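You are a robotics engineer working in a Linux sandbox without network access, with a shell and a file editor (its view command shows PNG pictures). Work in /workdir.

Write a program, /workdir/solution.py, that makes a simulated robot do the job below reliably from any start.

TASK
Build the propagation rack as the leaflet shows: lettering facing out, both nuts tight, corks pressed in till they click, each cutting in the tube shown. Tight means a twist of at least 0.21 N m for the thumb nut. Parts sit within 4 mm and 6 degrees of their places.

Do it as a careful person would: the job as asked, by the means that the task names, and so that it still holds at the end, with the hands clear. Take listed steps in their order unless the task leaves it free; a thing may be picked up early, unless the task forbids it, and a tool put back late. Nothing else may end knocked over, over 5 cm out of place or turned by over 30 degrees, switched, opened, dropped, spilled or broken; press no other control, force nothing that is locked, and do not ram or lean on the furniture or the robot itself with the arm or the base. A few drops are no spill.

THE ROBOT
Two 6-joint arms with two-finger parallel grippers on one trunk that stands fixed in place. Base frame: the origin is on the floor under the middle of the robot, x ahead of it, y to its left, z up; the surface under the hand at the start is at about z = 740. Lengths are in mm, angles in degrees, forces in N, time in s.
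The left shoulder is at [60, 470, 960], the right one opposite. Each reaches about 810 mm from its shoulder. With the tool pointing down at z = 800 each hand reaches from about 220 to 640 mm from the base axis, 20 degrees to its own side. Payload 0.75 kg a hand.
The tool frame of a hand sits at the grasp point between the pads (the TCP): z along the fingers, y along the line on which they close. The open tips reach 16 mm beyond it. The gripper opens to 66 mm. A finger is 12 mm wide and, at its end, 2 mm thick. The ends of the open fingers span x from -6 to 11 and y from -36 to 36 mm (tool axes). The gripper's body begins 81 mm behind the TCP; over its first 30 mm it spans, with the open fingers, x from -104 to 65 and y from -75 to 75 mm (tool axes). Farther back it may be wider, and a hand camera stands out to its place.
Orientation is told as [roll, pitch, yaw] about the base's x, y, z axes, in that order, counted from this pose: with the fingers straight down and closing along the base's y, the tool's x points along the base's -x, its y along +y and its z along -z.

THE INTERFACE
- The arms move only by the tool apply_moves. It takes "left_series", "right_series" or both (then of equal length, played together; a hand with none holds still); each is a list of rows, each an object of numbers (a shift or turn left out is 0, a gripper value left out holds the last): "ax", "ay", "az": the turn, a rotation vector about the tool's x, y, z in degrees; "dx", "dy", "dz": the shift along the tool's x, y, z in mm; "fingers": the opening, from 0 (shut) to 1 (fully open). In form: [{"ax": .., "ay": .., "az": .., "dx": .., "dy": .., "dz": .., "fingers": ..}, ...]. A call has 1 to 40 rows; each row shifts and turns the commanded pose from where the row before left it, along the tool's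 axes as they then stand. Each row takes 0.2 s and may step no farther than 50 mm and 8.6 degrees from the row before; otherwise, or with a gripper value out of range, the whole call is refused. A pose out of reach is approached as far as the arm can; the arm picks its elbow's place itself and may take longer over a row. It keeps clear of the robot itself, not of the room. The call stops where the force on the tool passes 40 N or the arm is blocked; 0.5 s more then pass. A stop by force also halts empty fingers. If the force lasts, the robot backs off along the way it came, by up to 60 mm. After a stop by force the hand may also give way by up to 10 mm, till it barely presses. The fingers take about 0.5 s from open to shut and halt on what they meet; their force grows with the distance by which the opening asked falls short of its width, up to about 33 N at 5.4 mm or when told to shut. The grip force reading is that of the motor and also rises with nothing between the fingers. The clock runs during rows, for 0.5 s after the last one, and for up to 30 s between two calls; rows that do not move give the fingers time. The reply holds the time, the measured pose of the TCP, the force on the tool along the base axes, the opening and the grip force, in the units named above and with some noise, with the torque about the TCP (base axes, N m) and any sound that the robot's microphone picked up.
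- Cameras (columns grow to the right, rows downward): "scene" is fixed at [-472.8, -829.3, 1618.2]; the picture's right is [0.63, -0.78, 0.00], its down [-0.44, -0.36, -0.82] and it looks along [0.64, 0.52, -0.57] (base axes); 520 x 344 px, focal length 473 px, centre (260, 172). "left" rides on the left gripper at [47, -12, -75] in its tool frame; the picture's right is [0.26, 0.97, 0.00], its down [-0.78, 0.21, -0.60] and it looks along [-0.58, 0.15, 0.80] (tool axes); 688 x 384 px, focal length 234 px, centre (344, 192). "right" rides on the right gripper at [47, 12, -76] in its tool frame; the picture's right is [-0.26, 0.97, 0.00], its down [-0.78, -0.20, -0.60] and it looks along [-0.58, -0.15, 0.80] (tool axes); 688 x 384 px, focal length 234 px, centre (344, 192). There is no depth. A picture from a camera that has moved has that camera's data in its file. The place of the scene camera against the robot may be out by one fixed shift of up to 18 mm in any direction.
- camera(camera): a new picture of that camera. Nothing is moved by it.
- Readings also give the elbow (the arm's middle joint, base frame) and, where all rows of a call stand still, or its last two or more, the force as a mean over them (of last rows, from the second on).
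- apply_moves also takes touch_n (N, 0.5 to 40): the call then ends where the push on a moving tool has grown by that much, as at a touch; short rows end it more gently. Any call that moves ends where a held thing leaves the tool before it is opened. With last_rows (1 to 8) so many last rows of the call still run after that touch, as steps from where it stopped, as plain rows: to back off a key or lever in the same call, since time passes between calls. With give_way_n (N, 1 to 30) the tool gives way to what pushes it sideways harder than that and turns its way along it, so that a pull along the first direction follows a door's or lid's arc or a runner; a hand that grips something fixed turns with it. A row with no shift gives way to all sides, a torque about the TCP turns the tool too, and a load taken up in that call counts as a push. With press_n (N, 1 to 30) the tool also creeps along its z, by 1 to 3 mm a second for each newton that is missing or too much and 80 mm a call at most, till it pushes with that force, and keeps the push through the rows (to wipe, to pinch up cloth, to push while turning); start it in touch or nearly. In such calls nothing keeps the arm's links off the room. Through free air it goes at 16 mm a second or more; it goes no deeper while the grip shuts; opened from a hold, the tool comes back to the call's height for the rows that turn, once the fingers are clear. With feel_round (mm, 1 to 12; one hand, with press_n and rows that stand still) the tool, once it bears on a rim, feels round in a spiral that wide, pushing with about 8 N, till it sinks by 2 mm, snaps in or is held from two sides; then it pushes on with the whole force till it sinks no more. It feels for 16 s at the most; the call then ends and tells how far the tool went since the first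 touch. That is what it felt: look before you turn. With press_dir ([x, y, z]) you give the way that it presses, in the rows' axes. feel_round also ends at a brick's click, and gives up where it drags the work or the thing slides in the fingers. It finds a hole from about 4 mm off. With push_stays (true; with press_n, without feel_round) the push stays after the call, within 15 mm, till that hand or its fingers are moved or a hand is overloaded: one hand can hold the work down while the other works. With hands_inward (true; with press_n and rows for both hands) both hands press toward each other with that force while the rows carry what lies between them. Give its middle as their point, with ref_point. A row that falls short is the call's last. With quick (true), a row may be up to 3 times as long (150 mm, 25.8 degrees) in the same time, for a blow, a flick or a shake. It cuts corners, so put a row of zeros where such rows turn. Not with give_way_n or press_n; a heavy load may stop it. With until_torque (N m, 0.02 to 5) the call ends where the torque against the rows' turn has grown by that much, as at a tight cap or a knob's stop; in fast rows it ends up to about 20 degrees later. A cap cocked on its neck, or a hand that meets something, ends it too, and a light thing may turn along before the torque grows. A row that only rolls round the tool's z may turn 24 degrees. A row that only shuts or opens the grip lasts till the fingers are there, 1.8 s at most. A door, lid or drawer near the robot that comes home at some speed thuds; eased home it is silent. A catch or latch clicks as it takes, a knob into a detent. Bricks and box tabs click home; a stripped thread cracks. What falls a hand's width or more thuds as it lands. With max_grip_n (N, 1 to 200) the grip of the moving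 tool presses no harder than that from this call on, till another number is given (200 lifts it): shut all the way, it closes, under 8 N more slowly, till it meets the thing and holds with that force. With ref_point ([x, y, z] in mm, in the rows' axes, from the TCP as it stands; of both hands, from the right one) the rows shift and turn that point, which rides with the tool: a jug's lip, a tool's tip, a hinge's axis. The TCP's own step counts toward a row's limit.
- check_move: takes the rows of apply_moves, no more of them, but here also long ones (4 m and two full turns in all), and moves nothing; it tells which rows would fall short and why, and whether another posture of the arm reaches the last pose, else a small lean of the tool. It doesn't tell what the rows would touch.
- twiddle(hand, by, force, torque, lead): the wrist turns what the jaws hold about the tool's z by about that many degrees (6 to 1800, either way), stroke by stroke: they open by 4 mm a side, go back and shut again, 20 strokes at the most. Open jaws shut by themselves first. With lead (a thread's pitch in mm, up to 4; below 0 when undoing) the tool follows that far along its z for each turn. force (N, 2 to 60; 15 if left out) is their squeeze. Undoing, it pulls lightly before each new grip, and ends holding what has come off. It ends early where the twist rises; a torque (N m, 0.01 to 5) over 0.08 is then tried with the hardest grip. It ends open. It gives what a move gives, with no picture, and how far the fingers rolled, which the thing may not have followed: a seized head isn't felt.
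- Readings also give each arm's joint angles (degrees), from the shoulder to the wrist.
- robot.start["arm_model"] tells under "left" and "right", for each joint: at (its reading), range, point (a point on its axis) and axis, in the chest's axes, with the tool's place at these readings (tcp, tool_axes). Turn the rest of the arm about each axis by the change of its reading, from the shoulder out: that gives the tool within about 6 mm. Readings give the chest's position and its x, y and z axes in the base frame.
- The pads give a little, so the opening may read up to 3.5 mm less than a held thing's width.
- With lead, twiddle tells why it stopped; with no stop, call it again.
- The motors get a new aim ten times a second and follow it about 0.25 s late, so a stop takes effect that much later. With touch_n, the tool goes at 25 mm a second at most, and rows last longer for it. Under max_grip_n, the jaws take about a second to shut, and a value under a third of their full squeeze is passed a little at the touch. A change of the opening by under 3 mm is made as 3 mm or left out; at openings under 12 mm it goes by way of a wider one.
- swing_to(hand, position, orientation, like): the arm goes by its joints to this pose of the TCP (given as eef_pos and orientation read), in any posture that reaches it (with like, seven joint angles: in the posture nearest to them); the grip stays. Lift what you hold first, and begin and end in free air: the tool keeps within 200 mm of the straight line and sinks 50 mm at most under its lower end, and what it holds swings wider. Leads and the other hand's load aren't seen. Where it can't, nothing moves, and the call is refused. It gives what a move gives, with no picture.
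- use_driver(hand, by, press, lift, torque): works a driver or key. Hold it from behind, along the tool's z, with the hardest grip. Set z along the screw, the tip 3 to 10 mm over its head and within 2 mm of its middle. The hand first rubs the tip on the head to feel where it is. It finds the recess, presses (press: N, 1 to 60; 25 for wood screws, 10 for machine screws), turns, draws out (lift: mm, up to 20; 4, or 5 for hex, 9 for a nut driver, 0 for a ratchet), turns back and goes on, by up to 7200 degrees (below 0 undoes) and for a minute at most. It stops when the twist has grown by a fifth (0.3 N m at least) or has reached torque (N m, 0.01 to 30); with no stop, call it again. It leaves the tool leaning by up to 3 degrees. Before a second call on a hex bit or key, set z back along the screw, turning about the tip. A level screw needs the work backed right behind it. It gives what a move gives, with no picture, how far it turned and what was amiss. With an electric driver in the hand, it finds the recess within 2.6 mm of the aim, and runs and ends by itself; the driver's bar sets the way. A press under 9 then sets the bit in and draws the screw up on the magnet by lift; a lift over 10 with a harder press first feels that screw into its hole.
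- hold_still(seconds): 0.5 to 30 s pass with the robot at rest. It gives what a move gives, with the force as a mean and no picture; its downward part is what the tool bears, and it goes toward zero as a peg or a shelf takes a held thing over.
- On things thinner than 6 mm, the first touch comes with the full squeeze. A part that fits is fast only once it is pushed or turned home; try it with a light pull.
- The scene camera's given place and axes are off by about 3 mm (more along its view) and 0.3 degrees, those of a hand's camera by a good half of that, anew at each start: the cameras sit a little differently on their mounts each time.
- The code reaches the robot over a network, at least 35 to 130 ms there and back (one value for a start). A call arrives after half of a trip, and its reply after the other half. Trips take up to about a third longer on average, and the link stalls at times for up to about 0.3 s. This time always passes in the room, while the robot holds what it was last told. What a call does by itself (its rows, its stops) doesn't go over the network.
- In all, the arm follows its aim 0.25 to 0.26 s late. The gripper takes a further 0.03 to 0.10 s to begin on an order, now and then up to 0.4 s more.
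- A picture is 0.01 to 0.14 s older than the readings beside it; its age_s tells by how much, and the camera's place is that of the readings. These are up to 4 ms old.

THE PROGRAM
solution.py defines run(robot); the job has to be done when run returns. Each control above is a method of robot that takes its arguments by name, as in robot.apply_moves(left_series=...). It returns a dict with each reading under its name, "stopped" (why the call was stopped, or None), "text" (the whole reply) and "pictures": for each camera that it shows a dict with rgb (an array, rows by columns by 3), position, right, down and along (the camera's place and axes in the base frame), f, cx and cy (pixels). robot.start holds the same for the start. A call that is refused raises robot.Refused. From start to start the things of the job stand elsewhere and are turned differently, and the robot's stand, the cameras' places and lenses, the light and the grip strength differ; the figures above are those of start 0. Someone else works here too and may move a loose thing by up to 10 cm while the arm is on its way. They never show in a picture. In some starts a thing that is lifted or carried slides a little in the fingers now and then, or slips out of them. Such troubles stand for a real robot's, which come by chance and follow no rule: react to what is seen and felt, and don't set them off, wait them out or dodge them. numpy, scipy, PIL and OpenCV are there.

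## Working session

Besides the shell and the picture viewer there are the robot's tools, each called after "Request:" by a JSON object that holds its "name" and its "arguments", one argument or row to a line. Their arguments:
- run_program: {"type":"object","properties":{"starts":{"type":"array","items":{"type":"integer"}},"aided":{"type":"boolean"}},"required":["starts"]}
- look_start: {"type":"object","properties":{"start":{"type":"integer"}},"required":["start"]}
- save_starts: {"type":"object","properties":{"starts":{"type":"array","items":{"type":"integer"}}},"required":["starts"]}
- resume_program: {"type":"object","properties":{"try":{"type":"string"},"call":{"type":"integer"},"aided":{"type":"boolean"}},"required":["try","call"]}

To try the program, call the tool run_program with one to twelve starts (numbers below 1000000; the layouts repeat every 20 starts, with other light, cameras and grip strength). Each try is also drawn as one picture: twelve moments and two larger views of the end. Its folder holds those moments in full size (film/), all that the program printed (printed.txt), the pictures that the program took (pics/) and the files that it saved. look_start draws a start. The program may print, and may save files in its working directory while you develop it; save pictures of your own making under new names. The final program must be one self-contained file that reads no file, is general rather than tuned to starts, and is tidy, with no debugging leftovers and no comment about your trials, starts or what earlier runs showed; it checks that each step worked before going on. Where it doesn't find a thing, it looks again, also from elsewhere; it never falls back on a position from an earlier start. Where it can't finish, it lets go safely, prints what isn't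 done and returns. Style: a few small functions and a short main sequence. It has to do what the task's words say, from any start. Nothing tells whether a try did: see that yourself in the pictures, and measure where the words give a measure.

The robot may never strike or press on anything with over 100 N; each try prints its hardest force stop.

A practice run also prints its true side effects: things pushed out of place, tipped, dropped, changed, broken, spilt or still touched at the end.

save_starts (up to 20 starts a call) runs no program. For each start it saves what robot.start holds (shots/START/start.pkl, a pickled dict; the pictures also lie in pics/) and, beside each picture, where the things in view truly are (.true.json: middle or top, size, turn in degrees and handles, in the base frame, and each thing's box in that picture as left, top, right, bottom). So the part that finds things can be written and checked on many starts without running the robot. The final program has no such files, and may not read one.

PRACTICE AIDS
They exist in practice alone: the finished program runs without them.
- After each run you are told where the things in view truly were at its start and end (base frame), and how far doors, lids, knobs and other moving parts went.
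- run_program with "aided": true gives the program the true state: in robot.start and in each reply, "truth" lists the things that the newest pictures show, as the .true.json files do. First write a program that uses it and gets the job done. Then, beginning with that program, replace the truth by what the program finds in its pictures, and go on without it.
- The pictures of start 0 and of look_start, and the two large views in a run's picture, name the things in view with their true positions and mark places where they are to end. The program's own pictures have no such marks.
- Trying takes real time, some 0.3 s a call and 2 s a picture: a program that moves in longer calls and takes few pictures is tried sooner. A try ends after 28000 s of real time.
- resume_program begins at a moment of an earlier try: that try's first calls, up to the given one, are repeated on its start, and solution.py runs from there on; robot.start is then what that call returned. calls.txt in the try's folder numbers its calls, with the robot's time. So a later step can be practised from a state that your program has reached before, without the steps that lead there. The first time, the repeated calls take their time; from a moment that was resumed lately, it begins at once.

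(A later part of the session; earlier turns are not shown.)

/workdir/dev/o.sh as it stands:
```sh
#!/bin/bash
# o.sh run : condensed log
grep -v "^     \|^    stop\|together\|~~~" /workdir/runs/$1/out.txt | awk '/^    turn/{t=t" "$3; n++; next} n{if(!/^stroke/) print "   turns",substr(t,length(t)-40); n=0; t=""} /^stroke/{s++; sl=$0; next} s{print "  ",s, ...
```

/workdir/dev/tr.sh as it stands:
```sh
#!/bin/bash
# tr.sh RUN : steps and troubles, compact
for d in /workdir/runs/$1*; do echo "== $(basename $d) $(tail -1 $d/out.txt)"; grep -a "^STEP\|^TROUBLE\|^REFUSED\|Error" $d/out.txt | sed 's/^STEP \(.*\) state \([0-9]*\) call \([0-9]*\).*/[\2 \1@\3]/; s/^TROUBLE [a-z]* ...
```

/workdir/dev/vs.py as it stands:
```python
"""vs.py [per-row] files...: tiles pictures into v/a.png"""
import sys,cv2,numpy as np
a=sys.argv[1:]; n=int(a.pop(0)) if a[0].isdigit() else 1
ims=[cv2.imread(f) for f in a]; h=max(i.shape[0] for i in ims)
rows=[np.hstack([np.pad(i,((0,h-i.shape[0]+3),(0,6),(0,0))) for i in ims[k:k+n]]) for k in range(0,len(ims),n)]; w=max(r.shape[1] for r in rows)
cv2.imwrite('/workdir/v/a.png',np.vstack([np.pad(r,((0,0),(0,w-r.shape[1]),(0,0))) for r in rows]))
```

```bash
cd /workdir; dev/tr.sh 051 | sed 's/\[\([0-9]*\) \([a-z]*\)@[0-9]*\]/\1/g' | cut -c1-900; dev/o.sh 051_start801 170 | tail -90
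```

```text
== 051_start800 cpu 228.5 calls 1504
 1 2 3 4 5 6 7 8 9 10 11 12 13 14 15 16 17 18
== 051_start801 cpu 70.7 calls 353
 1 2 !upright lost
== 051_start802 cpu 211.4 calls 1831
 1 2 3 4 5 !nut misses its stud 6 7 8 9 10 11 12 13 !cork lost 14 15 16 17 18
== 051_start803 cpu 232.1 calls 1701
 1 2 3 !upright lost 4 5 6 !left arm was stopped: the held thing left the tool 7 8 9 10 11 12 13 14 15 16 17 18
== 051_start804 cpu 198.5 calls 1727
 1 2 3 4 5 6 7 8 9 10 11 12 13 14 15 16 17 18
== 051_start805 cpu 244.7 calls 1492
 1 2 3 4 5 6 7 8 9 10 11 12 13 14 15 16 17 18
== 051_start806 cpu 203.5 calls 1562
 1 2 3 4 !rail lost 5 6 7 8 9 10 11 12 13 14 15 16 17 18
== 051_start807 cpu 235.5 calls 1560
 1 2 3 4 5 6 7 8 9 10 11 12 13 !cork lost 14 15 16 17 18
== 051_start808 cpu 587.6 calls 2348
 1 2 3 4 5 6 7 8 9 10 11 12 13 14 15 16 17 TROUBLE white something is in the way of the white x4 !white lost TROUBLE white something is in the way of the white x2 !white sits askew in the fingers TROUBLE white something is in the way of the white x2 !white has slid in the fingers TROUBLE white something is in the way of the white x3 !left arm was stopped: the held thing left the tool !right arm finds no clear way !white has slid in the fingers x2 18
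== 051_start809 cpu 184.0 calls 1629
 1 2 3 4 5 !nut misses its stud 6 7 8 9 10 11 12 13 14 15 16 17 18
== 051_start810 cpu 265.8 calls 1543
 1 2 3 4 5 !nut lost 6 7 8 9 10 11 12 13 14 15 16 17 18
== 051_start811 cpu 201.6 calls 1781
 1 2 3 4 5 6 7 8 9 10 11 12 13 14 15 16 17 18
 [0.33 0.01 0.93 0.16]
 [0.   0.96 0.   0.  ]]
fit green cutting [ 333.9  -290.46  757.4 ] 95.48 0.62 240.64 [0.62]
fit green cutting [ 334.07 -290.65  757.3 ] 95.49 0.62 243.43 [0.62]
leaves [[0.67 0.   0.   0.  ]
 [0.   0.79 0.   0.02]
 [0.14 0.33 0.93 0.01]
 [0.   0.   0.   0.96]]
FOUND 
   base [443. -96. 754.] 1 0.36
   parts tray [435. 248. 748.] 1 0.30
   plant tray [ 414. -406.  762.] 1 0.35
   name plate [340. 250. 766.] 2 0.61
   upright [499. 297. 794.] 1 0.61
   upright [498. 197. 792.] 1 0.53
   rail [ 320. -108.  747.] 1 0.24
   thumb nut [443. 293. 755.] 1 0.34
   thumb nut [442. 203. 755.] 1 0.29
   tube [ 366. -322.  802.] 2 0.62
   tube [ 366. -379.  801.] 2 0.47
   tube [ 366. -435.  801.] 2 0.42
   tube [ 365. -490.  801.] 2 0.34
   cork [390. 330. 758.] 1 0.61
   cork [390. 275. 758.] 1 0.58
   cork [389. 221. 758.] 1 0.64
   cork [346. 163. 757.] 1 0.28
   green cutting [ 335. -291.  758.] 95 0.26
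   pink cutting [ 452. -323.  843.] 3 0.58
   white cutting [ 451. -494.  840.] 3 0.50
   purple cutting [ 451. -380.  843.] 3 0.51
STEP name plate state 1 call 90 t 164
  plan name plate 3.28 inf
take name plate left lean 29.34 width 5.0
    settled 52.07 [ 0.47 -0.2   0.   -0.05  0.18  0.1 ]
  shut [ 1.26  0.51  1.72 -0.19 -0.03  0.04] 3.7
  slid? [-0.24 -0.   -0.46 -0.18 -0.08 -0.03] 0.78
    settled 41.75 [ 0.78  1.83  0.41 -0.34  0.18  0.09]
  worked 1.09 2
  on rack name plate [ 0.3  -0.06 -0.05  0.07  0.17  0.44]
STEP upright state 2 call 150 t 275
  plan upright inf 3.3
take upright left lean 15.1 width 44.0
    settled 49.81 [ 0.03  1.36 -0.   -0.07 -0.07  0.1 ]
  shut [ 1.37 -0.45 -0.98  0.18 -0.13  0.3 ] 43.1
  slid? [ 0.6  -0.5  -1.16 -0.9  -0.11 -0.19] 0.51
  slid? [  0.26  -0.13  -0.49   0.08 -18.11   0.33] 0.49
  slid? [-3.66  0.22  0.92 -0.38  6.4   0.11] 0.6
  slid? [ 3.87  0.74 -0.66 -0.08 -5.62  0.24] 0.14
  slid? [-6.31  0.03  0.28 -0.33 12.96  0.37] 0.45
  slid? [ 2.24 -0.26 -3.12 -0.32 12.63  0.32] 0.2
  slid? [ 0.13  0.63 -1.7  -0.12 -5.57  0.55] 0.2
  slid? [ -2.39   0.17  -6.91  -0.12 -11.53   0.36] 0.59
  slid? [-8.51  0.13 -0.28  0.04  1.62  0.11] 0.36
  slid? [-8.62 -0.29 -0.74 -0.03 -0.15  0.31] 0.49
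  slid? [  4.83   0.09   3.34  -0.02 -11.56   0.38] 0.6
  slid? [-3.06  0.11 -1.94 -0.04 -8.76  0.09] 0.17
  slid? [-0.07  0.04  0.19 -0.18  4.63  0.15] 0.3
  slid? [ 0.19 -0.04 -0.35  0.2  -0.24  0.36] 0.46
    settled 29.89 [-1.15 -1.98 -0.5  -0.07 -0.03  0.35]
  down [ 1.3  -0.23 -1.9  -0.29 -0.33  0.1 ]
  plan upright 1.62 inf
TROUBLE upright the upright is not where it was 
fit upright [339.52  81.12 790.9 ] 1.32 0.12 482.95 [0.14 0.14 0.12 0.12 0.12 0.12 0.12 0.15 0.14 0.11 0.12 0.11 0.12 0.1 ]
fit upright [500.7  195.36 795.37] 1.29 0.07 91.19 [0.07]
fit upright [317.9   63.53 763.06] 62.88 0.4 489.56 [0.29 0.28 0.22 0.37 0.29 0.27 0.3  0.15 0.24 0.17 0.28 0.26 0.22 0.21]
fit upright [451.86 251.4  833.19] 124.45 0.36 142.06 [0.33 0.35 0.35 0.32 0.36 0.37 0.34 0.26 0.26 0.25 0.28 0.28 0.28 0.25]
fit upright [321.18 -19.69 764.06] 88.37 0.2 304.94 [0.19 0.14 0.17 0.14 0.15 0.17 0.18 0.14 0.14 0.19 0.14 0.2  0.18 0.18]
fit upright [545.71 136.84 828.75] 89.49 0.26 161.5 [0.23 0.24 0.27 0.21 0.18 0.17 0.18 0.24 0.22 0.27 0.2  0.16 0.18 0.16]
fit upright [499.99 199.12 796.11] 1.69 0.14 394.26 [0.13]
fit upright [621.94  67.63 803.08] 94.77 0.36 350.52 [0.32 0.29 0.29 0.29 0.35 0.36 0.28 0.27 0.22 0.24 0.23 0.24 0.22 0.23]
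fit upright [325.02  78.35 749.22] 88.88 0.23 519.48 [0.16 0.19 0.14 0.2  0.21 0.17 0.14 0.17 0.19 0.14 0.23 0.18 0.16 0.14]
fit upright [662.85  26.86 762.69] 88.15 0.0 0.0 [0. 0. 0. 0. 0. 0. 0. 0. 0. 0. 0. 0. 0. 0.]
fit upright [334.37   4.61 765.37] 89.64 0.22 584.94 [0.19 0.19 0.17 0.21 0.22 0.19 0.19 0.17 0.19 0.18 0.21 0.22 0.19 0.17]
fit upright [501.32 198.2  795.06] 1.54 0.09 547.89 [0.1]
fit upright [324.02  74.56 770.11] 128.58 0.27 495.28 [0.24 0.26 0.24 0.24 0.24 0.25 0.26 0.21 0.21 0.19 0.16 0.19 0.21 0.22]
fit upright [366.72 567.47 875.53] 1.79 0.18 85.97 [0.1  0.16 0.09 0.25 0.23 0.21 0.14 0.09 0.13 0.07 0.16 0.14 0.18 0.1 ]
fit upright [324.57 -22.57 769.66] 93.74 0.22 544.36 [0.2  0.18 0.2  0.16 0.16 0.17 0.22 0.19 0.18 0.19 0.18 0.19 0.21 0.19]
fit upright [ 330.27 -110.12  766.59] 77.33 0.2 516.48 [0.19 0.16 0.17 0.19 0.17 0.17 0.15 0.17 0.18 0.16 0.18 0.16 0.17 0.15]
Traceback (most recent call last):
  File "solution.py", line 2221, in run
    work_through(world, to_do)
  File "solution.py", line 2192, in work_through
    recover(world, seat, trouble)
  File "solution.py", line 2170, in recover
    find_all(world, [])
  File "solution.py", line 1415, in find_all
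    raise Hopeless("the %s is nowhere to be seen" % missing(world)[0].name)
<run_path>.Hopeless: the upright is nowhere to be seen

cpu 70.7 calls 353
```

View /workdir/runs/051_start801/film.png

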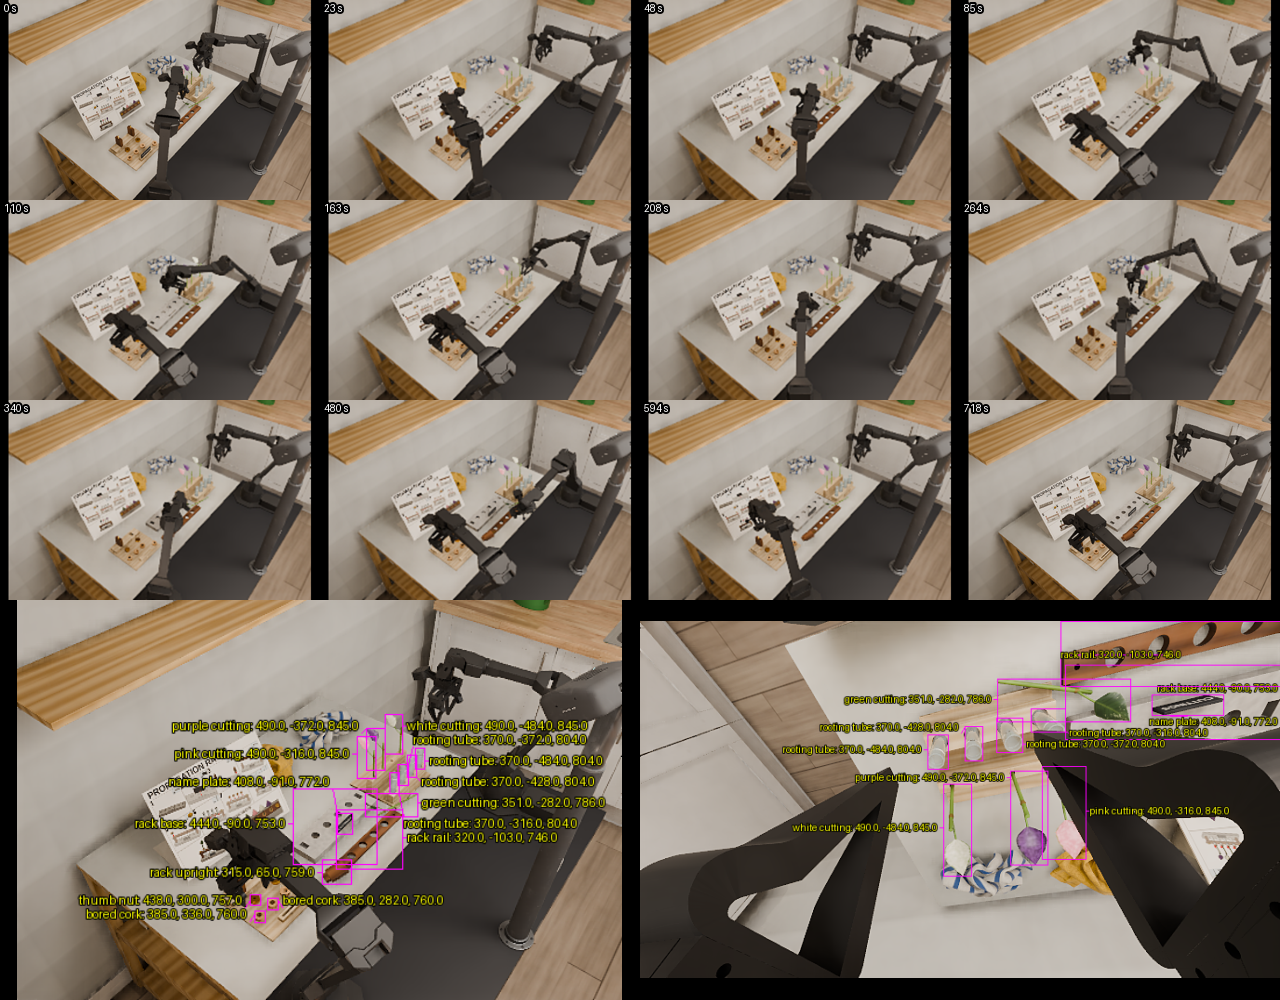

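```bash
cd /workdir; ls runs/051_start801/snap runs/051_start801/pics | head -80; sed -n 150,215p runs/051_start801/calls.txt | cut -c1-200
```

```text
runs/051_start801/pics:
000_left.json
000_left.png
000_right.json
000_right.png
000_scene.json
000_scene.png
007_left.json
007_left.png
011_left.json
011_left.png
015_left.json
015_left.png
019_left.json
019_left.png
023_left.json
023_left.png
026_left.json
026_left.png
030_left.json
030_left.png
034_left.json
034_left.png
037_left.json
037_left.png
041_left.json
041_left.png
045_left.json
045_left.png
048_left.json
048_left.png
053_right.json
053_right.png
057_right.json
057_right.png
061_right.json
061_right.png
065_right.json
065_right.png
069_right.json
069_right.png
072_right.json
072_right.png
076_right.json
076_right.png
080_right.json
080_right.png
083_right.json
083_right.png
087_right.json
087_right.png
091_right.json
091_right.png
094_right.json
094_right.png
101_right.json
101_right.png
105_right.json
105_right.png
108_right.json
108_right.png
112_right.json
112_right.png
117_left.json
117_left.png
122_left.json
122_left.png
135_left.json
135_left.png
138_right.json
138_right.png
142_right.json
142_right.png
178_right.json
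178_right.png
180_left.json
180_left.png
186_left.json
186_left.png
191_left.json
150 275.4 s camera
151 282.4 s apply_moves
152 283.9 s apply_moves
153 288.5 s apply_moves
154 289.6 s hold_still
155 289.8 s camera
156 290.9 s apply_moves
157 296.7 s apply_moves
158 297.9 s hold_still
159 298.1 s camera
160 299.1 s swing_to
161 301.2 s apply_moves
162 303.0 s apply_moves
163 304.7 s apply_moves
164 306.3 s apply_moves
165 307.8 s apply_moves
166 309.2 s apply_moves
167 312.7 s apply_moves
168 322.1 s apply_moves
169 327.0 s apply_moves
170 328.1 s hold_still
171 328.3 s camera
172 329.8 s swing_to
173 331.8 s apply_moves
174 333.4 s apply_moves
175 334.9 s apply_moves
176 336.4 s apply_moves
177 337.6 s apply_moves
178 340.3 s apply_moves
179 346.5 s apply_moves
180 352.0 s apply_moves
181 353.2 s hold_still
182 353.3 s camera
183 354.6 s apply_moves
184 358.9 s apply_moves
185 360.1 s hold_still
186 360.2 s camera
187 361.6 s swing_to
188 362.5 s swing_to
189 367.9 s apply_moves
190 369.1 s apply_moves
191 372.9 s apply_moves
192 374.0 s hold_still
193 374.1 s camera
194 380.3 s apply_moves
195 381.4 s hold_still
196 381.6 s camera
197 386.9 s apply_moves
198 388.1 s hold_still
199 388.2 s camera
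200 393.9 s apply_moves
201 395.0 s hold_still
202 395.2 s camera
203 403.5 s apply_moves
204 404.7 s hold_still
205 404.8 s camera
206 409.8 s apply_moves
207 410.9 s hold_still
208 411.1 s camera
209 416.0 s apply_moves
210 417.2 s hold_still
211 417.4 s camera
212 420.9 s apply_moves
213 422.1 s hold_still
214 422.2 s camera
215 425.8 s apply_moves
```

```bash
cd /workdir; cat src/50_find.py src/56_all.py
```

```text
# ---------------------------------------------------------------- finding the things

TABLE_AREA = np.array([[150.0, -760.0], [790.0, 640.0]])
LIES_FLAT = {BASE: (0, 26.5), RAIL: (12, 12), PARTS_TRAY: (8.7, 8.7), PLANT_TRAY: (8.3, 8.3)}  # top face: z, height
ENOUGH = {BASE: .36, RAIL: .42, PARTS_TRAY: .23, PLANT_TRAY: .23, PLATE: .35, UPRIGHT: .38, NUT: .38, STOPPER: .38,
          TUBE: .25, CUTTING: .36}    # the least match of a thing that is where it is expected
CLEARLY = 0.25     # so much more leaves no doubt


def votes(shots, tone, points):
    """For each point of a grid, the share of the pictures that show this tone there."""
    flat = np.ascontiguousarray(points, np.float32).reshape(-1, points.shape[-2], 3)
    tally = np.zeros(flat.shape[:2] + (2,), np.float32)
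    for shot in shots:
        lens = np.array([[shot.f, 0, shot.centre[0] + .5], [0, shot.f, shot.centre[1] + .5], [0, 0, 1]])
        u, v, depth = cv2.split(cv2.transform(flat, lens @ inv(shot.pose)[:3]))
        depth = np.maximum(depth, 1)
        nearness = np.minimum(250 / depth, 1)[..., None] ** 2
        tally += cv2.remap(shot.layers(tone), u / depth, v / depth, cv2.INTER_LINEAR) * nearness
    return (tally[..., 0] / (tally[..., 1] + 50)).reshape(points.shape[:-1])


def probes(shape):
    """Points of a shape that should show its tone, and points around it that should not."""
    if shape is BASE:
        rims = shape.edges[~shape.edges[:, 3].any(1)][::2]
        inward = unit(np.cross(Z, rims[:, 1]))
        return rims[:, 0] + 3 * inward, rims[:, 0] - 7 * inward
    points = RANDOM.uniform(shape.skin.min(0) - 11, shape.skin.max(0) + 11, (9000, 3))
    if shape in LIES_FLAT:
        points[:, 2] = LIES_FLAT[shape][0] - 2
    depth = distances(shape.solids[:1 if shape is CUTTING else 2], points).min(1)
    return points[(depth < -1) & (depth > -12)][:70], points[(depth > 5) & (depth < 11)][:80]


def guess(shape, volume, origin):
    """The pose that best puts the shape where the votes are."""
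    core, shell = probes(shape)
    flat, centre = shape in LIES_FLAT, core.mean(0)
    smooth = ndimage.gaussian_filter(volume, 0.6)

    def scores(poses):
        cells = ((put(poses, np.vstack([core, shell])) - origin) / 3).round().astype(int)
        found = smooth[tuple(np.moveaxis(cells.clip(0, np.array(smooth.shape) - 1), -1, 0))]
        found *= flat | (cells[..., 2] >= 0)
        return found[..., :len(core)].mean(-1) - found[..., len(core):].mean(-1)

    def shaken(poses, reach, angle):
        turns = RANDOM.normal(0, angle, poses.shape[:-2] + (3,)) * [not flat, not flat, 1]
        change = np.tile(np.eye(4), poses.shape[:-2] + (1, 1))
        matrices = Rotation.from_rotvec(turns.reshape(-1, 3), degrees=True).as_matrix()
        change[..., :3, :3] = matrices.reshape(turns.shape + (3,))
        change[..., :3, 3] = RANDOM.normal(0, reach, turns.shape) * [1, 1, not flat]
        return poses @ shift(*centre) @ change @ shift(*-centre)

    count, patches = 12000, ndimage.label(volume >= 0.45 * volume.max())[0]
    chance = 1 / (np.bincount(patches.ravel())[patches[patches > 0]] + np.ptp(core, axis=0).max() * 8)
    spots = RANDOM.choice(np.argwhere(patches) * 3 + origin, count, p=chance / chance.sum())
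    poses = spin(2, RANDOM.uniform(0, 360, count))
    if not flat:
        lean = np.where(RANDOM.random(count) < 0.8, RANDOM.normal(90, 15, count), RANDOM.uniform(0, 180, count))
        poses = poses @ spin(0, lean) @ spin(2, RANDOM.uniform(0, 360, count))
    poses[:, :3, 3] = spots - np.einsum("nij,nj->ni", poses[:, :3, :3], RANDOM.choice(core, count))
    poses = poses[np.argsort(-np.concatenate([scores(some) for some in np.split(poses, 12)]))[:50]]
    for reach in (8, 6, 4, 3, 2, 1.5, 1, 1, .6):
        tries = shaken(np.repeat(poses[:, None], 30, 1), reach, np.degrees(reach / np.ptp(core, axis=0).max() * 1.5))
        tries[:, 0] = poses
        poses = tries[np.arange(len(poses)), scores(tries).argmax(1)]
    if flat:
        poses[:, 2, 3] = TABLE + LIES_FLAT[shape][1] - LIES_FLAT[shape][0]
    return poses[scores(poses).argmax()]


def squared(pose, shape):
    """The pose, tipped about the shape's middle till its most upright axis is plumb."""
    up, middle = pose[2, :3], shape.skin.mean(0)
    axis = np.eye(3)[abs(up).argmax()] * np.sign(up[abs(up).argmax()])
    turn = unit(np.cross(axis, up)) * np.degrees(np.arccos(min(axis @ up, 1)))
    return pose @ nudge(np.r_[middle, turn]) @ shift(*-middle)


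def height_over_ground(world, shape, poses):
    return gaps(carried(poses, shape.balls()), [thing for thing in world.but() if thing.shape in LIES_FLAT])


def dropped(world, shape, pose):
    """The pose, raised or lowered a little till the shape rests on what is under it."""
    poses = np.array([shift(z=z) @ pose for z in range(-12, 13)])
    free = height_over_ground(world, shape, poses) > -0.5
    return poses[free.argmax()] if free.any() else pose


def leafy(poses, shots):
    """How well the pictures show the ends of the stem, the leaf and its stalk, for each pose of a cutting."""
    leaf = np.max([votes(shots, tone, put(poses, LEAF)).mean(1) for tone in (GREEN, PINK, PURPLE)], 0)
    ends = votes(shots, STEM, put(poses, np.outer([5, 9, 160, 164, -2, -6, 171, 175], Z))) @ np.repeat([1, -1], 4) / 4
    sunk = TABLE - put(poses, CUTTING.skin)[..., 2].min(1)
    return votes(shots, STEM, put(poses, STALK)).mean(1) + leaf + ends - ramp(sunk, 4, 20)


def flipped(pose, z):
    """The pose, turned end for end about this point of its axis."""
    return pose @ shift(z=z) @ spin(0, 180) @ shift(z=-z)


def variants(world, thing, pose, shots):
    """The poses that look much like this one from afar."""
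    shape = thing.shape
    if shape in (PARTS_TRAY, PLANT_TRAY):
        return list(pose @ spin(2, np.arange(0, 360, 90)))
    if shape is BASE:
        return [pose @ shift(x, 12) @ spin(2, angle) @ shift(y=-12) for x in (0, -60, 60) for angle in (0, 180)]
    if shape in (NUT, STOPPER):
        middle = shape.skin.mean(0)
        axes = [Z, -Z, Z + pose[:3, 2] * np.sign(pose[2, 2])] + list(ring(1, 0.45)) + list(ring(1, 0))
        return [dropped(world, shape, frame(put(pose, middle), axis) @ shift(*-middle)) for axis in axes]
    if shape is CUTTING:
        pose = best_fit(world, thing, [pose], shots).pose
        poses = np.vstack([way @ shift(z=z) @ spin(2, np.arange(0, 360, 6))
                           for way in (pose, flipped(pose, 85)) for z in range(-60, 61, 3)])
        return [poses[leafy(poses, shots).argmax()]]
    if shape is UPRIGHT:
        ends = [pose @ shift(z=z) for z in (0, -6, 6)] + [flipped(pose, z) for z in (21, 24, 27, 30)]
        return ends + [squared(end, shape) for end in ends]
    return [pose, squared(pose, shape)]


def clear_views(shots, points, count):
    """The pictures that show the most of these points from nearest."""
    def worth(shot):
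        pixels = shot.pixels(points)
        inside = shot.inside(pixels)
        cells = pixels[inside].astype(int) // 8
        return ((1 - shot.covered[cells[:, 1], cells[:, 0]]) / norm(points[inside] - shot.eye, axis=1)).sum()
    return sorted(shots, key=worth, reverse=True)[:count]


def play_of(shape, pose, loose):
    """The pivot and the spread for a shape that lies or stands near this pose."""
    plumb = shape in (NUT, STOPPER) and abs(pose[2, 2]) > 0.999
    lean = 0.3 if plumb else np.degrees(3.7 / np.ptp(shape.skin, axis=0).max()) * loose
    spread = ([2.5 * loose, 2.5 * loose, 1.5, .3, .3, 1.2 * loose] if shape in LIES_FLAT
              else [2 * loose] * 3 + [lean, lean, 3 * loose * (shape in (PLATE, UPRIGHT, CUTTING))])
    return pose @ shift(z=shape.skin[:, 2].mean()), spread


def best_fit(world, thing, poses, shots):
    """Fits the thing from each of these poses, till one leaves no doubt, and refines the best."""
    def fitted(pose, loose):
        pivot, spread = play_of(thing.shape, pose, loose)
        views = clear_views(shots, put(pose, thing.shape.skin[::3]), 7)
        fit = Fit(thing.shape, pose, views, spread, world.but(thing), pivot)
        if thing.shape in (NUT, STOPPER):     # taken the wrong way up, it fits best where it is sunk into the ground
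            fit.match -= 0.25 * ramp(height_over_ground(world, thing.shape, fit.pose), -2, -4)
        return fit

    fits = []
    for pose in poses:
        fits.append(fitted(pose, 1.3))
        if thing.shape in (NUT, STOPPER) and fits[-1].match > 0.7:
            break
    best = max(fits, key=lambda fit: fit.match + 0.08 * (tilt(fit.pose) < 2))
    best = fitted(by_band(world, thing, best.pose, shots), 0.6)
    sunk = TABLE - put(best.pose, thing.shape.skin[:100])[:, 2].min()
    best.pose = shift(z=max(sunk, 0) * (thing.shape not in LIES_FLAT)) @ best.pose
    rests = gaps(carried(best.pose, thing.shape.balls()), world.but(thing, *world.of(LEAFLET))) < 9
    best.margin = best.match * ramp(best.seen, 10, 60) * rests - ENOUGH[thing.shape]
    note("fit", thing.name, put(best.pose, thing.shape.skin.mean(0)), tilt(best.pose), best.match, best.seen, np.array([f.match for f in fits]))
    return best


def search(world, things, shots, area, top):
    """Looks for these things, all of one shape, in an area of the table and up to some height above it."""
    shape = things[0].shape
    heights = [TABLE + LIES_FLAT[shape][1]] if shape in LIES_FLAT else np.arange(TABLE + 1, TABLE + top, 3)
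    axes = [np.float32(axis) for axis in (*[np.arange(*ends, 3) for ends in area.T], heights)]
    grid = np.stack(np.meshgrid(*axes, indexing="ij"), -1)
    tone = SHADE if shape is BASE else shape.tones[0]
    volume = np.stack([votes(shots, tone, layer) for layer in np.moveaxis(grid, 2, 0)], -1)

    def rub_out(other, pose):
        margin = 8 if other in (LEAFLET, RAIL) else 3 if shape.tones[0] in other.tones else -1
        ends, floor = put(pose, other.skin)[:, :2], grid[:, :, :1, :2]
        strong = (volume > 0.1) & ((floor > ends.min(0) - 15) & (floor < ends.max(0) + 15)).all(-1)
        clear = distances(placed(other.solids, pose), grid[strong]).min(1) > margin
        if other is shape and shape not in LIES_FLAT:
            clear &= cdist(grid[strong][:, :2], put(pose, shape.skin)[::2, :2]).min(1) > 9
        volume[strong] *= clear

    for other in world.but():
        if not other.arm:
            rub_out(other.shape, other.pose)
    fits = []
    for _ in range(len(things) + 3):
        if sum(fit.margin > CLEARLY for fit in fits) >= len(things) or volume.max() <= 0.2:
            break
        pose = guess(shape, volume, grid[0, 0, 0])
        fit = best_fit(world, things[0], variants(world, things[0], pose, shots), shots)
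        if shape not in LIES_FLAT:
            rub_out(shape, fit.pose if fit.margin > 0 else pose)
        fits.append(fit)
    for fit in sorted(fits, key=lambda fit: -fit.margin):
        free = [thing for thing in things if thing.pose is None]
        if free and fit.margin > 0 and not overlaps(world, shape, fit.pose):
            free[0].pose, free[0].margin = fit.pose, fit.margin


def overlaps(world, shape, pose):
    """Whether another thing of this shape is known to be there."""
    middle = put(pose, shape.skin[::3]).mean(0)
    return any(other.shape is shape and norm(other.points().mean(0) - middle) < 20 for other in world.but())
# ---------------------------------------------------------------- finding everything

HOLDERS = {PARTS_TRAY: {PLATE: [shift(0, -80, 9)], UPRIGHT: [shift(x, 80, 24.5) for x in (-50, 50)],
                        STOPPER: [shift(x, -30, 19) for x in (-81, -27, 27, 81)]},
           PLANT_TRAY: {TUBE: [shift(x, -60, 9) for x in SLOTS],
                        CUTTING: [shift(x, 18, 7.3) @ spin(0, -3) for x in SLOTS]},
           BASE: {TUBE: [shift(x, 12, -7) for x in SOCKETS]}}
# The cuttings, from left to right as the leaflet shows them.
LEAVES = {"green cutting": GREEN, "pink cutting": PINK, "white cutting": WHITE, "purple cutting": PURPLE}


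def missing(world, shape=None):
    return [thing for thing in world.things if thing.pose is None and shape in (None, thing.shape)]


def look_in_holders(world, shots):
    for holder in world.but()[::-1]:
        for shape, offsets in HOLDERS.get(holder.shape, {}).items():
            for pose in holder.pose @ np.array(offsets):
                if missing(world, shape) and not overlaps(world, shape, pose):
                    thing = missing(world, shape)[0]
                    fit = best_fit(world, thing, [pose], shots)
                    if fit.margin > CLEARLY / 5:
                        thing.pose, thing.margin = fit.pose, fit.margin + CLEARLY


def tell_leaves_apart(world):
    """Deals the places of the loose cuttings out among them by the colours of their leaves."""
    cuttings = [thing for thing in world.but(*world.rack) if thing.shape is CUTTING and not thing.arm]
    suits = [[other.colours[cutting.name] for other in cuttings] for cutting in cuttings]
    note("leaves", np.array(suits))
    dealt = [(cuttings[i].pose, cuttings[i].colours, cuttings[i].margin) for i in linear_sum_assignment(suits, True)[1]]
    for cutting, found in zip(cuttings, dealt):
        cutting.pose, cutting.colours, cutting.margin = found


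def read_plate(plate, shots):
    """Turns the plate's pose so that the lettering is in the upper half of its -y face, by the best view of a face."""
    band = corners(np.linspace(-30, 30, 40), [-2.5], (27, 29, 31))
    views = [(unit(put(pose, band[0]) - shot.eye) @ pose[:3, 1] / norm(put(pose, band[0]) - shot.eye), shot, pose)
             for pose in plate.pose @ spin(2, np.array([0, 180])) for shot in shots
             if shot.inside(shot.pixels(put(pose, band)), 30).all()
             and not hidden(shot.blockers, shot.eye, put(pose, band)).any()]
    size, shot, pose = max(views, key=lambda view: view[0], default=(0, None, None))
    if size < 0.0007:
        return
    upper, middle, lower = [shot.colours(put(pose, band - [0, 0, down])).mean() / shot.white for down in (0, 10.5, 16)]
    note("lettering", size, np.array([upper, middle, lower]))
    if upper > 0.33:
        plate.pose = pose
    elif min(middle, lower) > 0.3:
        plate.pose = pose @ shift(z=42) @ spin(1, 180)
    else:
        plate.pose = pose @ spin(2, 180)


def find_missing(world, shots, area=TABLE_AREA, top=70):
    """Looks in these pictures for all things whose places are not known; gives those that it found."""
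    sought = missing(world)
    for shape in (RAIL, BASE, PARTS_TRAY, PLANT_TRAY, None, UPRIGHT, NUT, STOPPER, CUTTING, PLATE, TUBE):
        if shape is None:
            look_in_holders(world, shots)
        elif missing(world, shape):
            search(world, missing(world, shape), shots, area, top)
    return identify(world, [thing for thing in sought if thing.pose is not None], shots)


def identify(world, found, shots):
    """Reads the lettering and the leaves' colours of the things just found; the base takes the rack along."""
    for thing in found:
        if thing.shape is BASE:
            for part in world.rack[1:]:
                part.pose = thing.pose @ inv(thing.last) @ part.pose
            thing.last = thing.pose
        if thing.shape is PLATE:
            read_plate(thing, shots)
        if thing.shape is CUTTING:
            leaf = put(thing.pose, LEAF)[None]
            thing.colours = {name: votes(shots, tone, leaf).mean() for name, tone in LEAVES.items()}
    if any(thing.shape is CUTTING and thing not in world.rack for thing in found) and not missing(world, CUTTING):
        tell_leaves_apart(world)
    return found


def look_at(world, place, count, distance):
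    """Pictures of a place from above and from several sides, by the arms that hold nothing."""
    shots = []
    for arm in sorted(world.arms, key=lambda arm: norm(arm.shoulder[:2, 3] - place[:2])):
        if not arm.held and len(shots) < count:
            if not arm.other.held:
                park(world, arm.other)
            for _ in range(count - len(shots)):
                shots += view(world, arm, place + ring(30, 0), [shot.eye for shot in shots], None, distance, 50)
    return shots


def look_closer(world, thing):
    """Finds a thing anew from near where it was last seen; its place is unknown if it does not show clearly."""
    place, thing.last = thing.points().mean(0), thing.pose
    shots = look_at(world, place, 4, 215)
    thing.pose = None
    poses = variants(world, thing, thing.last, shots) if thing.shape in (CUTTING, UPRIGHT) else [thing.last]
    fit = best_fit(world, thing, poses, shots)
    if fit.margin < CLEARLY * 0.8 and shots:
        reach = 130 + np.ptp(thing.shape.skin, axis=0).max() / 2
        for found in find_missing(world, shots, place[:2] + [[-reach], [reach]], 130):
            if found.margin < CLEARLY / 3:
                found.pose = None
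    if thing.pose is None and fit.margin > 0 and not overlaps(world, thing.shape, fit.pose):
        thing.pose, thing.margin = fit.pose, fit.margin
        identify(world, [thing], shots)
    snap("closer_" + thing.name, shots, world.but(), place, 110)


def find_all(world, found):
    """Makes sure of the things just found from afar, and looks all over the table for those still missing."""
    for rounds_left in (2, 1, 0):
        doubtful = [thing.pose for thing in found
                    if thing.margin < CLEARLY * 0.6 or thing.shape in (CUTTING, UPRIGHT) and tilt(thing.pose) > 20]
        for pose in doubtful:
            look_closer(world, next(thing for thing in world.things if thing.pose is pose))
        if not missing(world):
            return
        if rounds_left:
            found = find_missing(world, [shot for y, x in itertools.product(range(450, -601, -210), (280, 520))
                                         for shot in look_at(world, np.array([x, y, TABLE]), 2, 290)], top=110)
    raise Hopeless("the %s is nowhere to be seen" % missing(world)[0].name)
```

```bash
cd /workdir; ls runs/051_start801/snap runs/051_start801/*.pkl 2>&1 | head -40; ls runs/051_start801/pics/*.png | sed 's/.*\///' | tr '\n' ' '; cat src/40_fit.py
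```

```text
runs/051_start801/rec.pkl
runs/051_start801/state_1.pkl
runs/051_start801/state_2.pkl

runs/051_start801/snap:
001_closer_green_cutting.png
002_take_name_plate.png
003_up_name_plate.png
004_seated_name_plate.png
005_take_upright.png
006_lost_upright.png
007_closer_upright.png
000_left.png 000_right.png 000_scene.png 007_left.png 011_left.png 015_left.png 019_left.png 023_left.png 026_left.png 030_left.png 034_left.png 037_left.png 041_left.png 045_left.png 048_left.png 053_right.png 057_right.png 061_right.png 065_right.png 069_right.png 072_right.png 076_right.png 080_right.png 083_right.png 087_right.png 091_right.png 094_right.png 101_right.png 105_right.png 108_right.png 112_right.png 117_left.png 122_left.png 135_left.png 138_right.png 142_right.png 178_right.png 180_left.png 186_left.png 191_left.png 204_left.png 216_right.png 221_right.png 228_left.png 232_left.png 235_left.png 238_left.png 242_left.png 245_left.png 248_left.png 251_left.png 255_left.png 258_left.png 261_left.png 264_left.png 267_left.png 271_left.png 274_left.png 277_left.png 282_right.png 286_right.png 289_right.png 292_right.png 295_right.png 299_right.png 302_right.png 305_right.png 308_right.png 312_right.png 315_right.png 318_right.png 323_left.png 326_left.png 329_left.png 332_left.png 335_left.png 338_left.png 342_left.png 345_left.png 348_left.png 351_left.png 354_left.png 357_left.png 362_right.png 365_right.png 368_right.png 371_right.png 374_right.png 378_right.png 381_right.png 384_right.png 387_right.png 390_right.png 393_right.png 397_right.png # ---------------------------------------------------------------- fitting a model to pictures

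class Thing:
    """A thing of the job.  While an arm holds it, `grip` is its pose in that arm's tool frame."""

    def __init__(self, name, shape, pose=None):
        self.name, self.shape, self.rest = name, shape, pose
        self.arm = self.grip = self.width = self.margin = self.colours = self.last = None

    @property
    def pose(self):
        return self.arm.tool() @ self.grip if self.arm else self.rest

    @pose.setter
    def pose(self, pose):
        self.rest, self.grip = pose, inv(self.arm.tool()) @ pose if self.arm else None

    def pose_in(self, shot):
        return self.arm.tool(shot.hands[self.arm][0]) @ self.grip if self.arm else self.rest

    def points(self):
        return put(self.pose, self.shape.skin[::3])


def edge_clues(shape, pose, pivot, shot, blockers, reach):
    """For each edge point in view: how far it moves across the edge, in pixels, for a step about
    the pivot, and the offsets and strengths of the three best edges that the picture has there."""
    points, steps, out, tones = shape.outline(put(inv(pose), shot.eye))
    points, steps, out = put(pose, points), steps @ pose[:3, :3].T, out @ pose[:3, :3].T
    seen = shot.inside(shot.pixels(points))
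    if seen.any():
        seen[seen] = ~hidden(shot.blockers, shot.eye, points[seen], 1.0)
    if seen.any():
        own = [] if shape is TUBE else placed(shape.solids, pose)
        seen[seen] = ~hidden(blockers + own, shot.eye, points[seen], -0.4)
    if not seen.any():
        return None
    points, steps, out, tones = points[seen], steps[seen], out[seen], tones[seen]
    pixels = shot.pixels(points)
    along = (shot.pixels(points + steps / 10) - pixels) * 10
    weight, along = np.minimum(norm(along, axis=1) / 4, 1.5), unit(along)
    across = along[:, ::-1] * [1, -1]
    across *= np.where(((shot.pixels(points + out / 10) - pixels) * across).sum(1) < 0, -1, 1)[:, None]
    line = (pixels[:, None] + np.arange(-reach - 3, reach + 4)[:, None] * across[:, None]).astype(np.float32)
    colours = sum(cv2.remap(shot.rgb, line + np.float32(side * along[:, None]), None, cv2.INTER_LINEAR,
                            borderMode=cv2.BORDER_REPLICATE).astype(np.float32) for side in (-1.2, 0, 1.2)) / 3
    change = colours[:, 3:-1] - colours[:, 1:-3]
    grey = change.mean(2)
    contrast = np.sqrt(grey ** 2 + 2 * ((change - grey[..., None]) ** 2).sum(2))
    before, here, after = contrast[:, :-2], contrast[:, 1:-1], contrast[:, 2:]
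    offsets = np.arange(-reach, reach + 1) + (after - before) / np.maximum(4 * here - 2 * before - 2 * after, 1e-3)
    power = here / (colours[:, 3:-3].mean(2) + 30)
    strength = np.where((here > before) & (here >= after), power ** 2 / (power ** 2 + 0.07 ** 2), 0)
    for tone in set(tones):
        level = shot.level(tone, colours[tones == tone])
        inner, outer, rim = level[:, 1:-5], level[:, 5:-1], out[tones == tone].any(1)[:, None]
        stands_out = 1 - 0.45 * outer * (tone not in (GREY, PINE, GLASS))
        least = {BRASS: 0.45, CORK: 0.3}.get(tone, 0.2)     # brass may glare white
        strength[tones == tone] *= least + (1 - least) * np.where(rim, inner * stands_out, np.maximum(inner, outer))
    best = np.argsort(-strength, 1)[:, :3]
    depth = (points - shot.eye) @ shot.pose[:3, 2]
    gain = np.c_[across * shot.f, -((pixels - shot.centre) * across).sum(1)] / depth[:, None]
    gain = gain @ shot.pose[:3, :3].T @ pivot[:3, :3]
    slopes = np.c_[gain, np.radians(np.cross(put(inv(pivot), points), gain))]
    return slopes, np.take_along_axis(offsets, best, 1), np.take_along_axis(strength, best, 1), weight, pixels, across


def best_step(slopes, offsets, strength, weight, spread):
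    """Tries many steps of about this spread and narrows down on the one that meets most edges."""
    random = np.random.default_rng(0)
    few = random.permutation(len(weight))[:250]
    slopes, offsets, strength, weight = (a[few].astype(np.float32) for a in (slopes, offsets, strength, weight))
    middle, scatter = np.zeros(6), np.diag(spread ** 2)
    for count in (900, 400, 300, 200):
        steps = np.vstack([middle, random.multivariate_normal(middle, scatter, count)])
        moved = steps.astype(np.float32) @ slopes.T
        blur = np.clip(moved.std(0).mean() / 3, 0.8, 2.5)
        score = (strength / (1 + ((moved[..., None] - offsets) / blur) ** 2)).max(2) @ weight / weight.sum()
        score -= 0.006 * ((steps / spread) ** 2).sum(1)
        elite = steps[np.argsort(-score)[:count // 25]]
        middle, scatter = elite[0], np.cov(elite.T) * 0.7 + scatter * 0.03
    return middle


class Fit:
    """The pose of a shape that suits the pictures best, starting from a pose that is good to `spread`
    (three shifts and three turns about the pivot).  `match` is the share of its edges found there;
    `normal` and `pull` are its equations."""

    def __init__(self, shape, pose, shots, spread, around=(), pivot=None):
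        spread, step = np.array(spread, float) + 1e-3, np.zeros(6)
        pivot = pose if pivot is None else pivot
        self.pose, self.step, self.match, self.seen = pose, step, 0.0, 0.0
        self.normal, self.pull = np.zeros((6, 6)), np.zeros(6)
        scenes = [(shot, in_sight(around, shot, shape)) for shot in shots]
        wide = spread[:3].max() + np.radians(spread[3:].max()) * norm(put(inv(pivot) @ pose, shape.skin), axis=1).max()
        for stage in range(3):
            moved = pivot @ nudge(step)
            reach = 0 if stage else 2.5 * wide
            clues = [edge_clues(shape, moved @ inv(pivot) @ pose, moved, shot, blockers,
                                int(np.clip(reach * shot.f / norm(moved[:3, 3] - shot.eye), 4, 28)))
                     for shot, blockers in scenes]
            if not any(clues):
                return
            slopes, offsets, strength, weight = (np.concatenate(c) for c in list(zip(*filter(None, clues)))[:4])
            change = np.zeros(6) if stage else best_step(slopes, offsets, strength, weight, spread)
            for blur in (1.5, 1.0, 0.8):
                misses = offsets - (slopes @ change)[:, None]
                trust = strength / (1 + (misses / blur) ** 2) ** 2
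                miss, trust = np.take_along_axis(misses, trust.argmax(1)[:, None], 1)[:, 0], trust.max(1) * weight / 1.5
                normal, pull = slopes.T * trust @ slopes, slopes.T @ (trust * miss) - (step + change) / spread ** 2
                change = change + np.linalg.solve(normal + np.diag(spread ** -2), pull)
            step = step_between(np.eye(4), nudge(step) @ nudge(change))
        self.step, self.pose, self.seen = step, pivot @ nudge(step) @ inv(pivot) @ pose, weight.sum()
        self.match = (strength * (abs(misses) < 1.2)).max(1) @ weight / self.seen
        self.normal, self.pull = normal, normal @ step + step / spread ** 2


def fit_together(world, arm, plays, shots):
    """Fits things to several pictures at once, as this arm sees them.  A play is a list of things that
    move together, a pivot and a spread; each picture by the other arm has some play of its own.
    Gives the evidence for each play's first thing."""
    leaders = list(plays)
    plays = leaders + [([shot], plays[-1][1], [1.2, 1.2, 1.2, .15, .15, .15]) for shot in shots if shot.arm is not arm]
    total = np.zeros(6 * len(plays))
    for breadth in (1.3, 0.4):
        normal, pull = np.eye(len(total)), -total
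        for ((thing, *_), pivot, _), shot in itertools.product(leaders, shots):
            rows = np.hstack([((thing in members) - (shot in members)) * adjoint(inv(pivot) @ centre) * spread
                              for members, centre, spread in plays])
            fit = Fit(thing.shape, thing.pose_in(shot), [shot], breadth * norm(rows, axis=1), world.but(thing), pivot)
            trust = ramp(fit.match, .2, .6)
            normal, pull = normal + trust * rows.T @ fit.normal @ rows, pull + trust * rows.T @ fit.pull
        change = np.linalg.solve(normal, pull)
        total += change
        for (members, centre, spread), step in zip(plays, change.reshape(-1, 6)):
            for member in members:
                member.pose = centre @ nudge(step * spread) @ inv(centre) @ member.pose
    matches = [evidence(world, thing, shots) for (thing, *_), _, _ in leaders]
    note("  together", "".join("\n     %s %s" % (getattr(m[0], "name", "shot"), t * sp) for (m, _, sp), t in zip(plays, total.reshape(-1, 6))), np.array(matches))
    return matches


def evidence(world, thing, shots):
    """By how much the share of the thing's edges that these pictures show in their places is enough."""
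    found, sought = 0, 1
    for shot in shots:
        blockers = in_sight(world.but(thing), shot, thing.shape)
        if clues := edge_clues(thing.shape, thing.pose_in(shot), shift(), shot, blockers, 3):
            offsets, strength, weight = clues[1:4]
            found, sought = found + (strength * (abs(offsets) < 1.2)).max(1) @ weight, sought + weight.sum()
    return found / sought - ENOUGH[thing.shape]


def by_band(world, thing, pose, shots):
    """A tube's outline hardly tells how high it is; this moves its pose along it to where its band shows."""
    if thing.shape is not TUBE:
        return pose
    rises = np.arange(-30, 30.1, 0.5)
    line, score = np.c_[np.full(len(rises), 12.4), 0 * rises, BAND + rises], 0 * rises[7:-7]
    for shot in shots:
        points = put(pose @ spin(2, heading(put(inv(pose), shot.eye)) + np.arange(-48, 49, 8)), line)
        pixels, blockers = shot.pixels(points), shot.blockers + in_sight(world.but(thing), shot, TUBE)
        seen = shot.inside(pixels) & ~hidden(blockers, shot.eye, np.vstack(points), 0.5).reshape(len(points), -1)
        colours = cv2.remap(shot.rgb, np.float32(pixels), None, cv2.INTER_LINEAR) + shot.white / 20
        warmth = ndimage.uniform_filter1d(np.log(colours[..., 0] / colours[..., 2]), 3)
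        stripe = np.clip((warmth[:, 7:-7] - np.maximum(warmth[:, :-14], warmth[:, 14:])) / 0.06, -0.33, 1)
        score += (stripe * (seen[:, 7:-7] & seen[:, :-14] & seen[:, 14:])).mean(0)
    rise = rises[7:-7][score.argmax()]
    lead_over_rest = score.max() - score[abs(rises[7:-7] - rise) > 3].max()
    note("  band", rise, lead_over_rest)
    return pose @ shift(z=rise) if abs(rise) > 2 and lead_over_rest > 0.6 else pose


def in_sight(things, shot, sought):
    """All that can hide this shape in this picture, but for the hands.  Only a tube shows through a tube."""
    solids = [np.array([[0, 0, 1, -TABLE + 2.0]])]
    for thing in things:
        if thing.shape is not TUBE or sought is not TUBE:
            solids += placed(thing.shape.solids, thing.pose_in(shot))
    return solids
```

```bash
cd /workdir; python3 dev/vs.py 2 runs/051_start801/pics/180_left.png runs/051_start801/pics/186_left.png runs/051_start801/pics/191_left.png runs/051_start801/pics/204_left.png; cp v/a.png v/b.png; python3 dev/vs.py 1 runs/051_start801/snap/006_lost_upright.png runs/051_start801/snap/007_closer_upright.png
```

```text
(no output)
```

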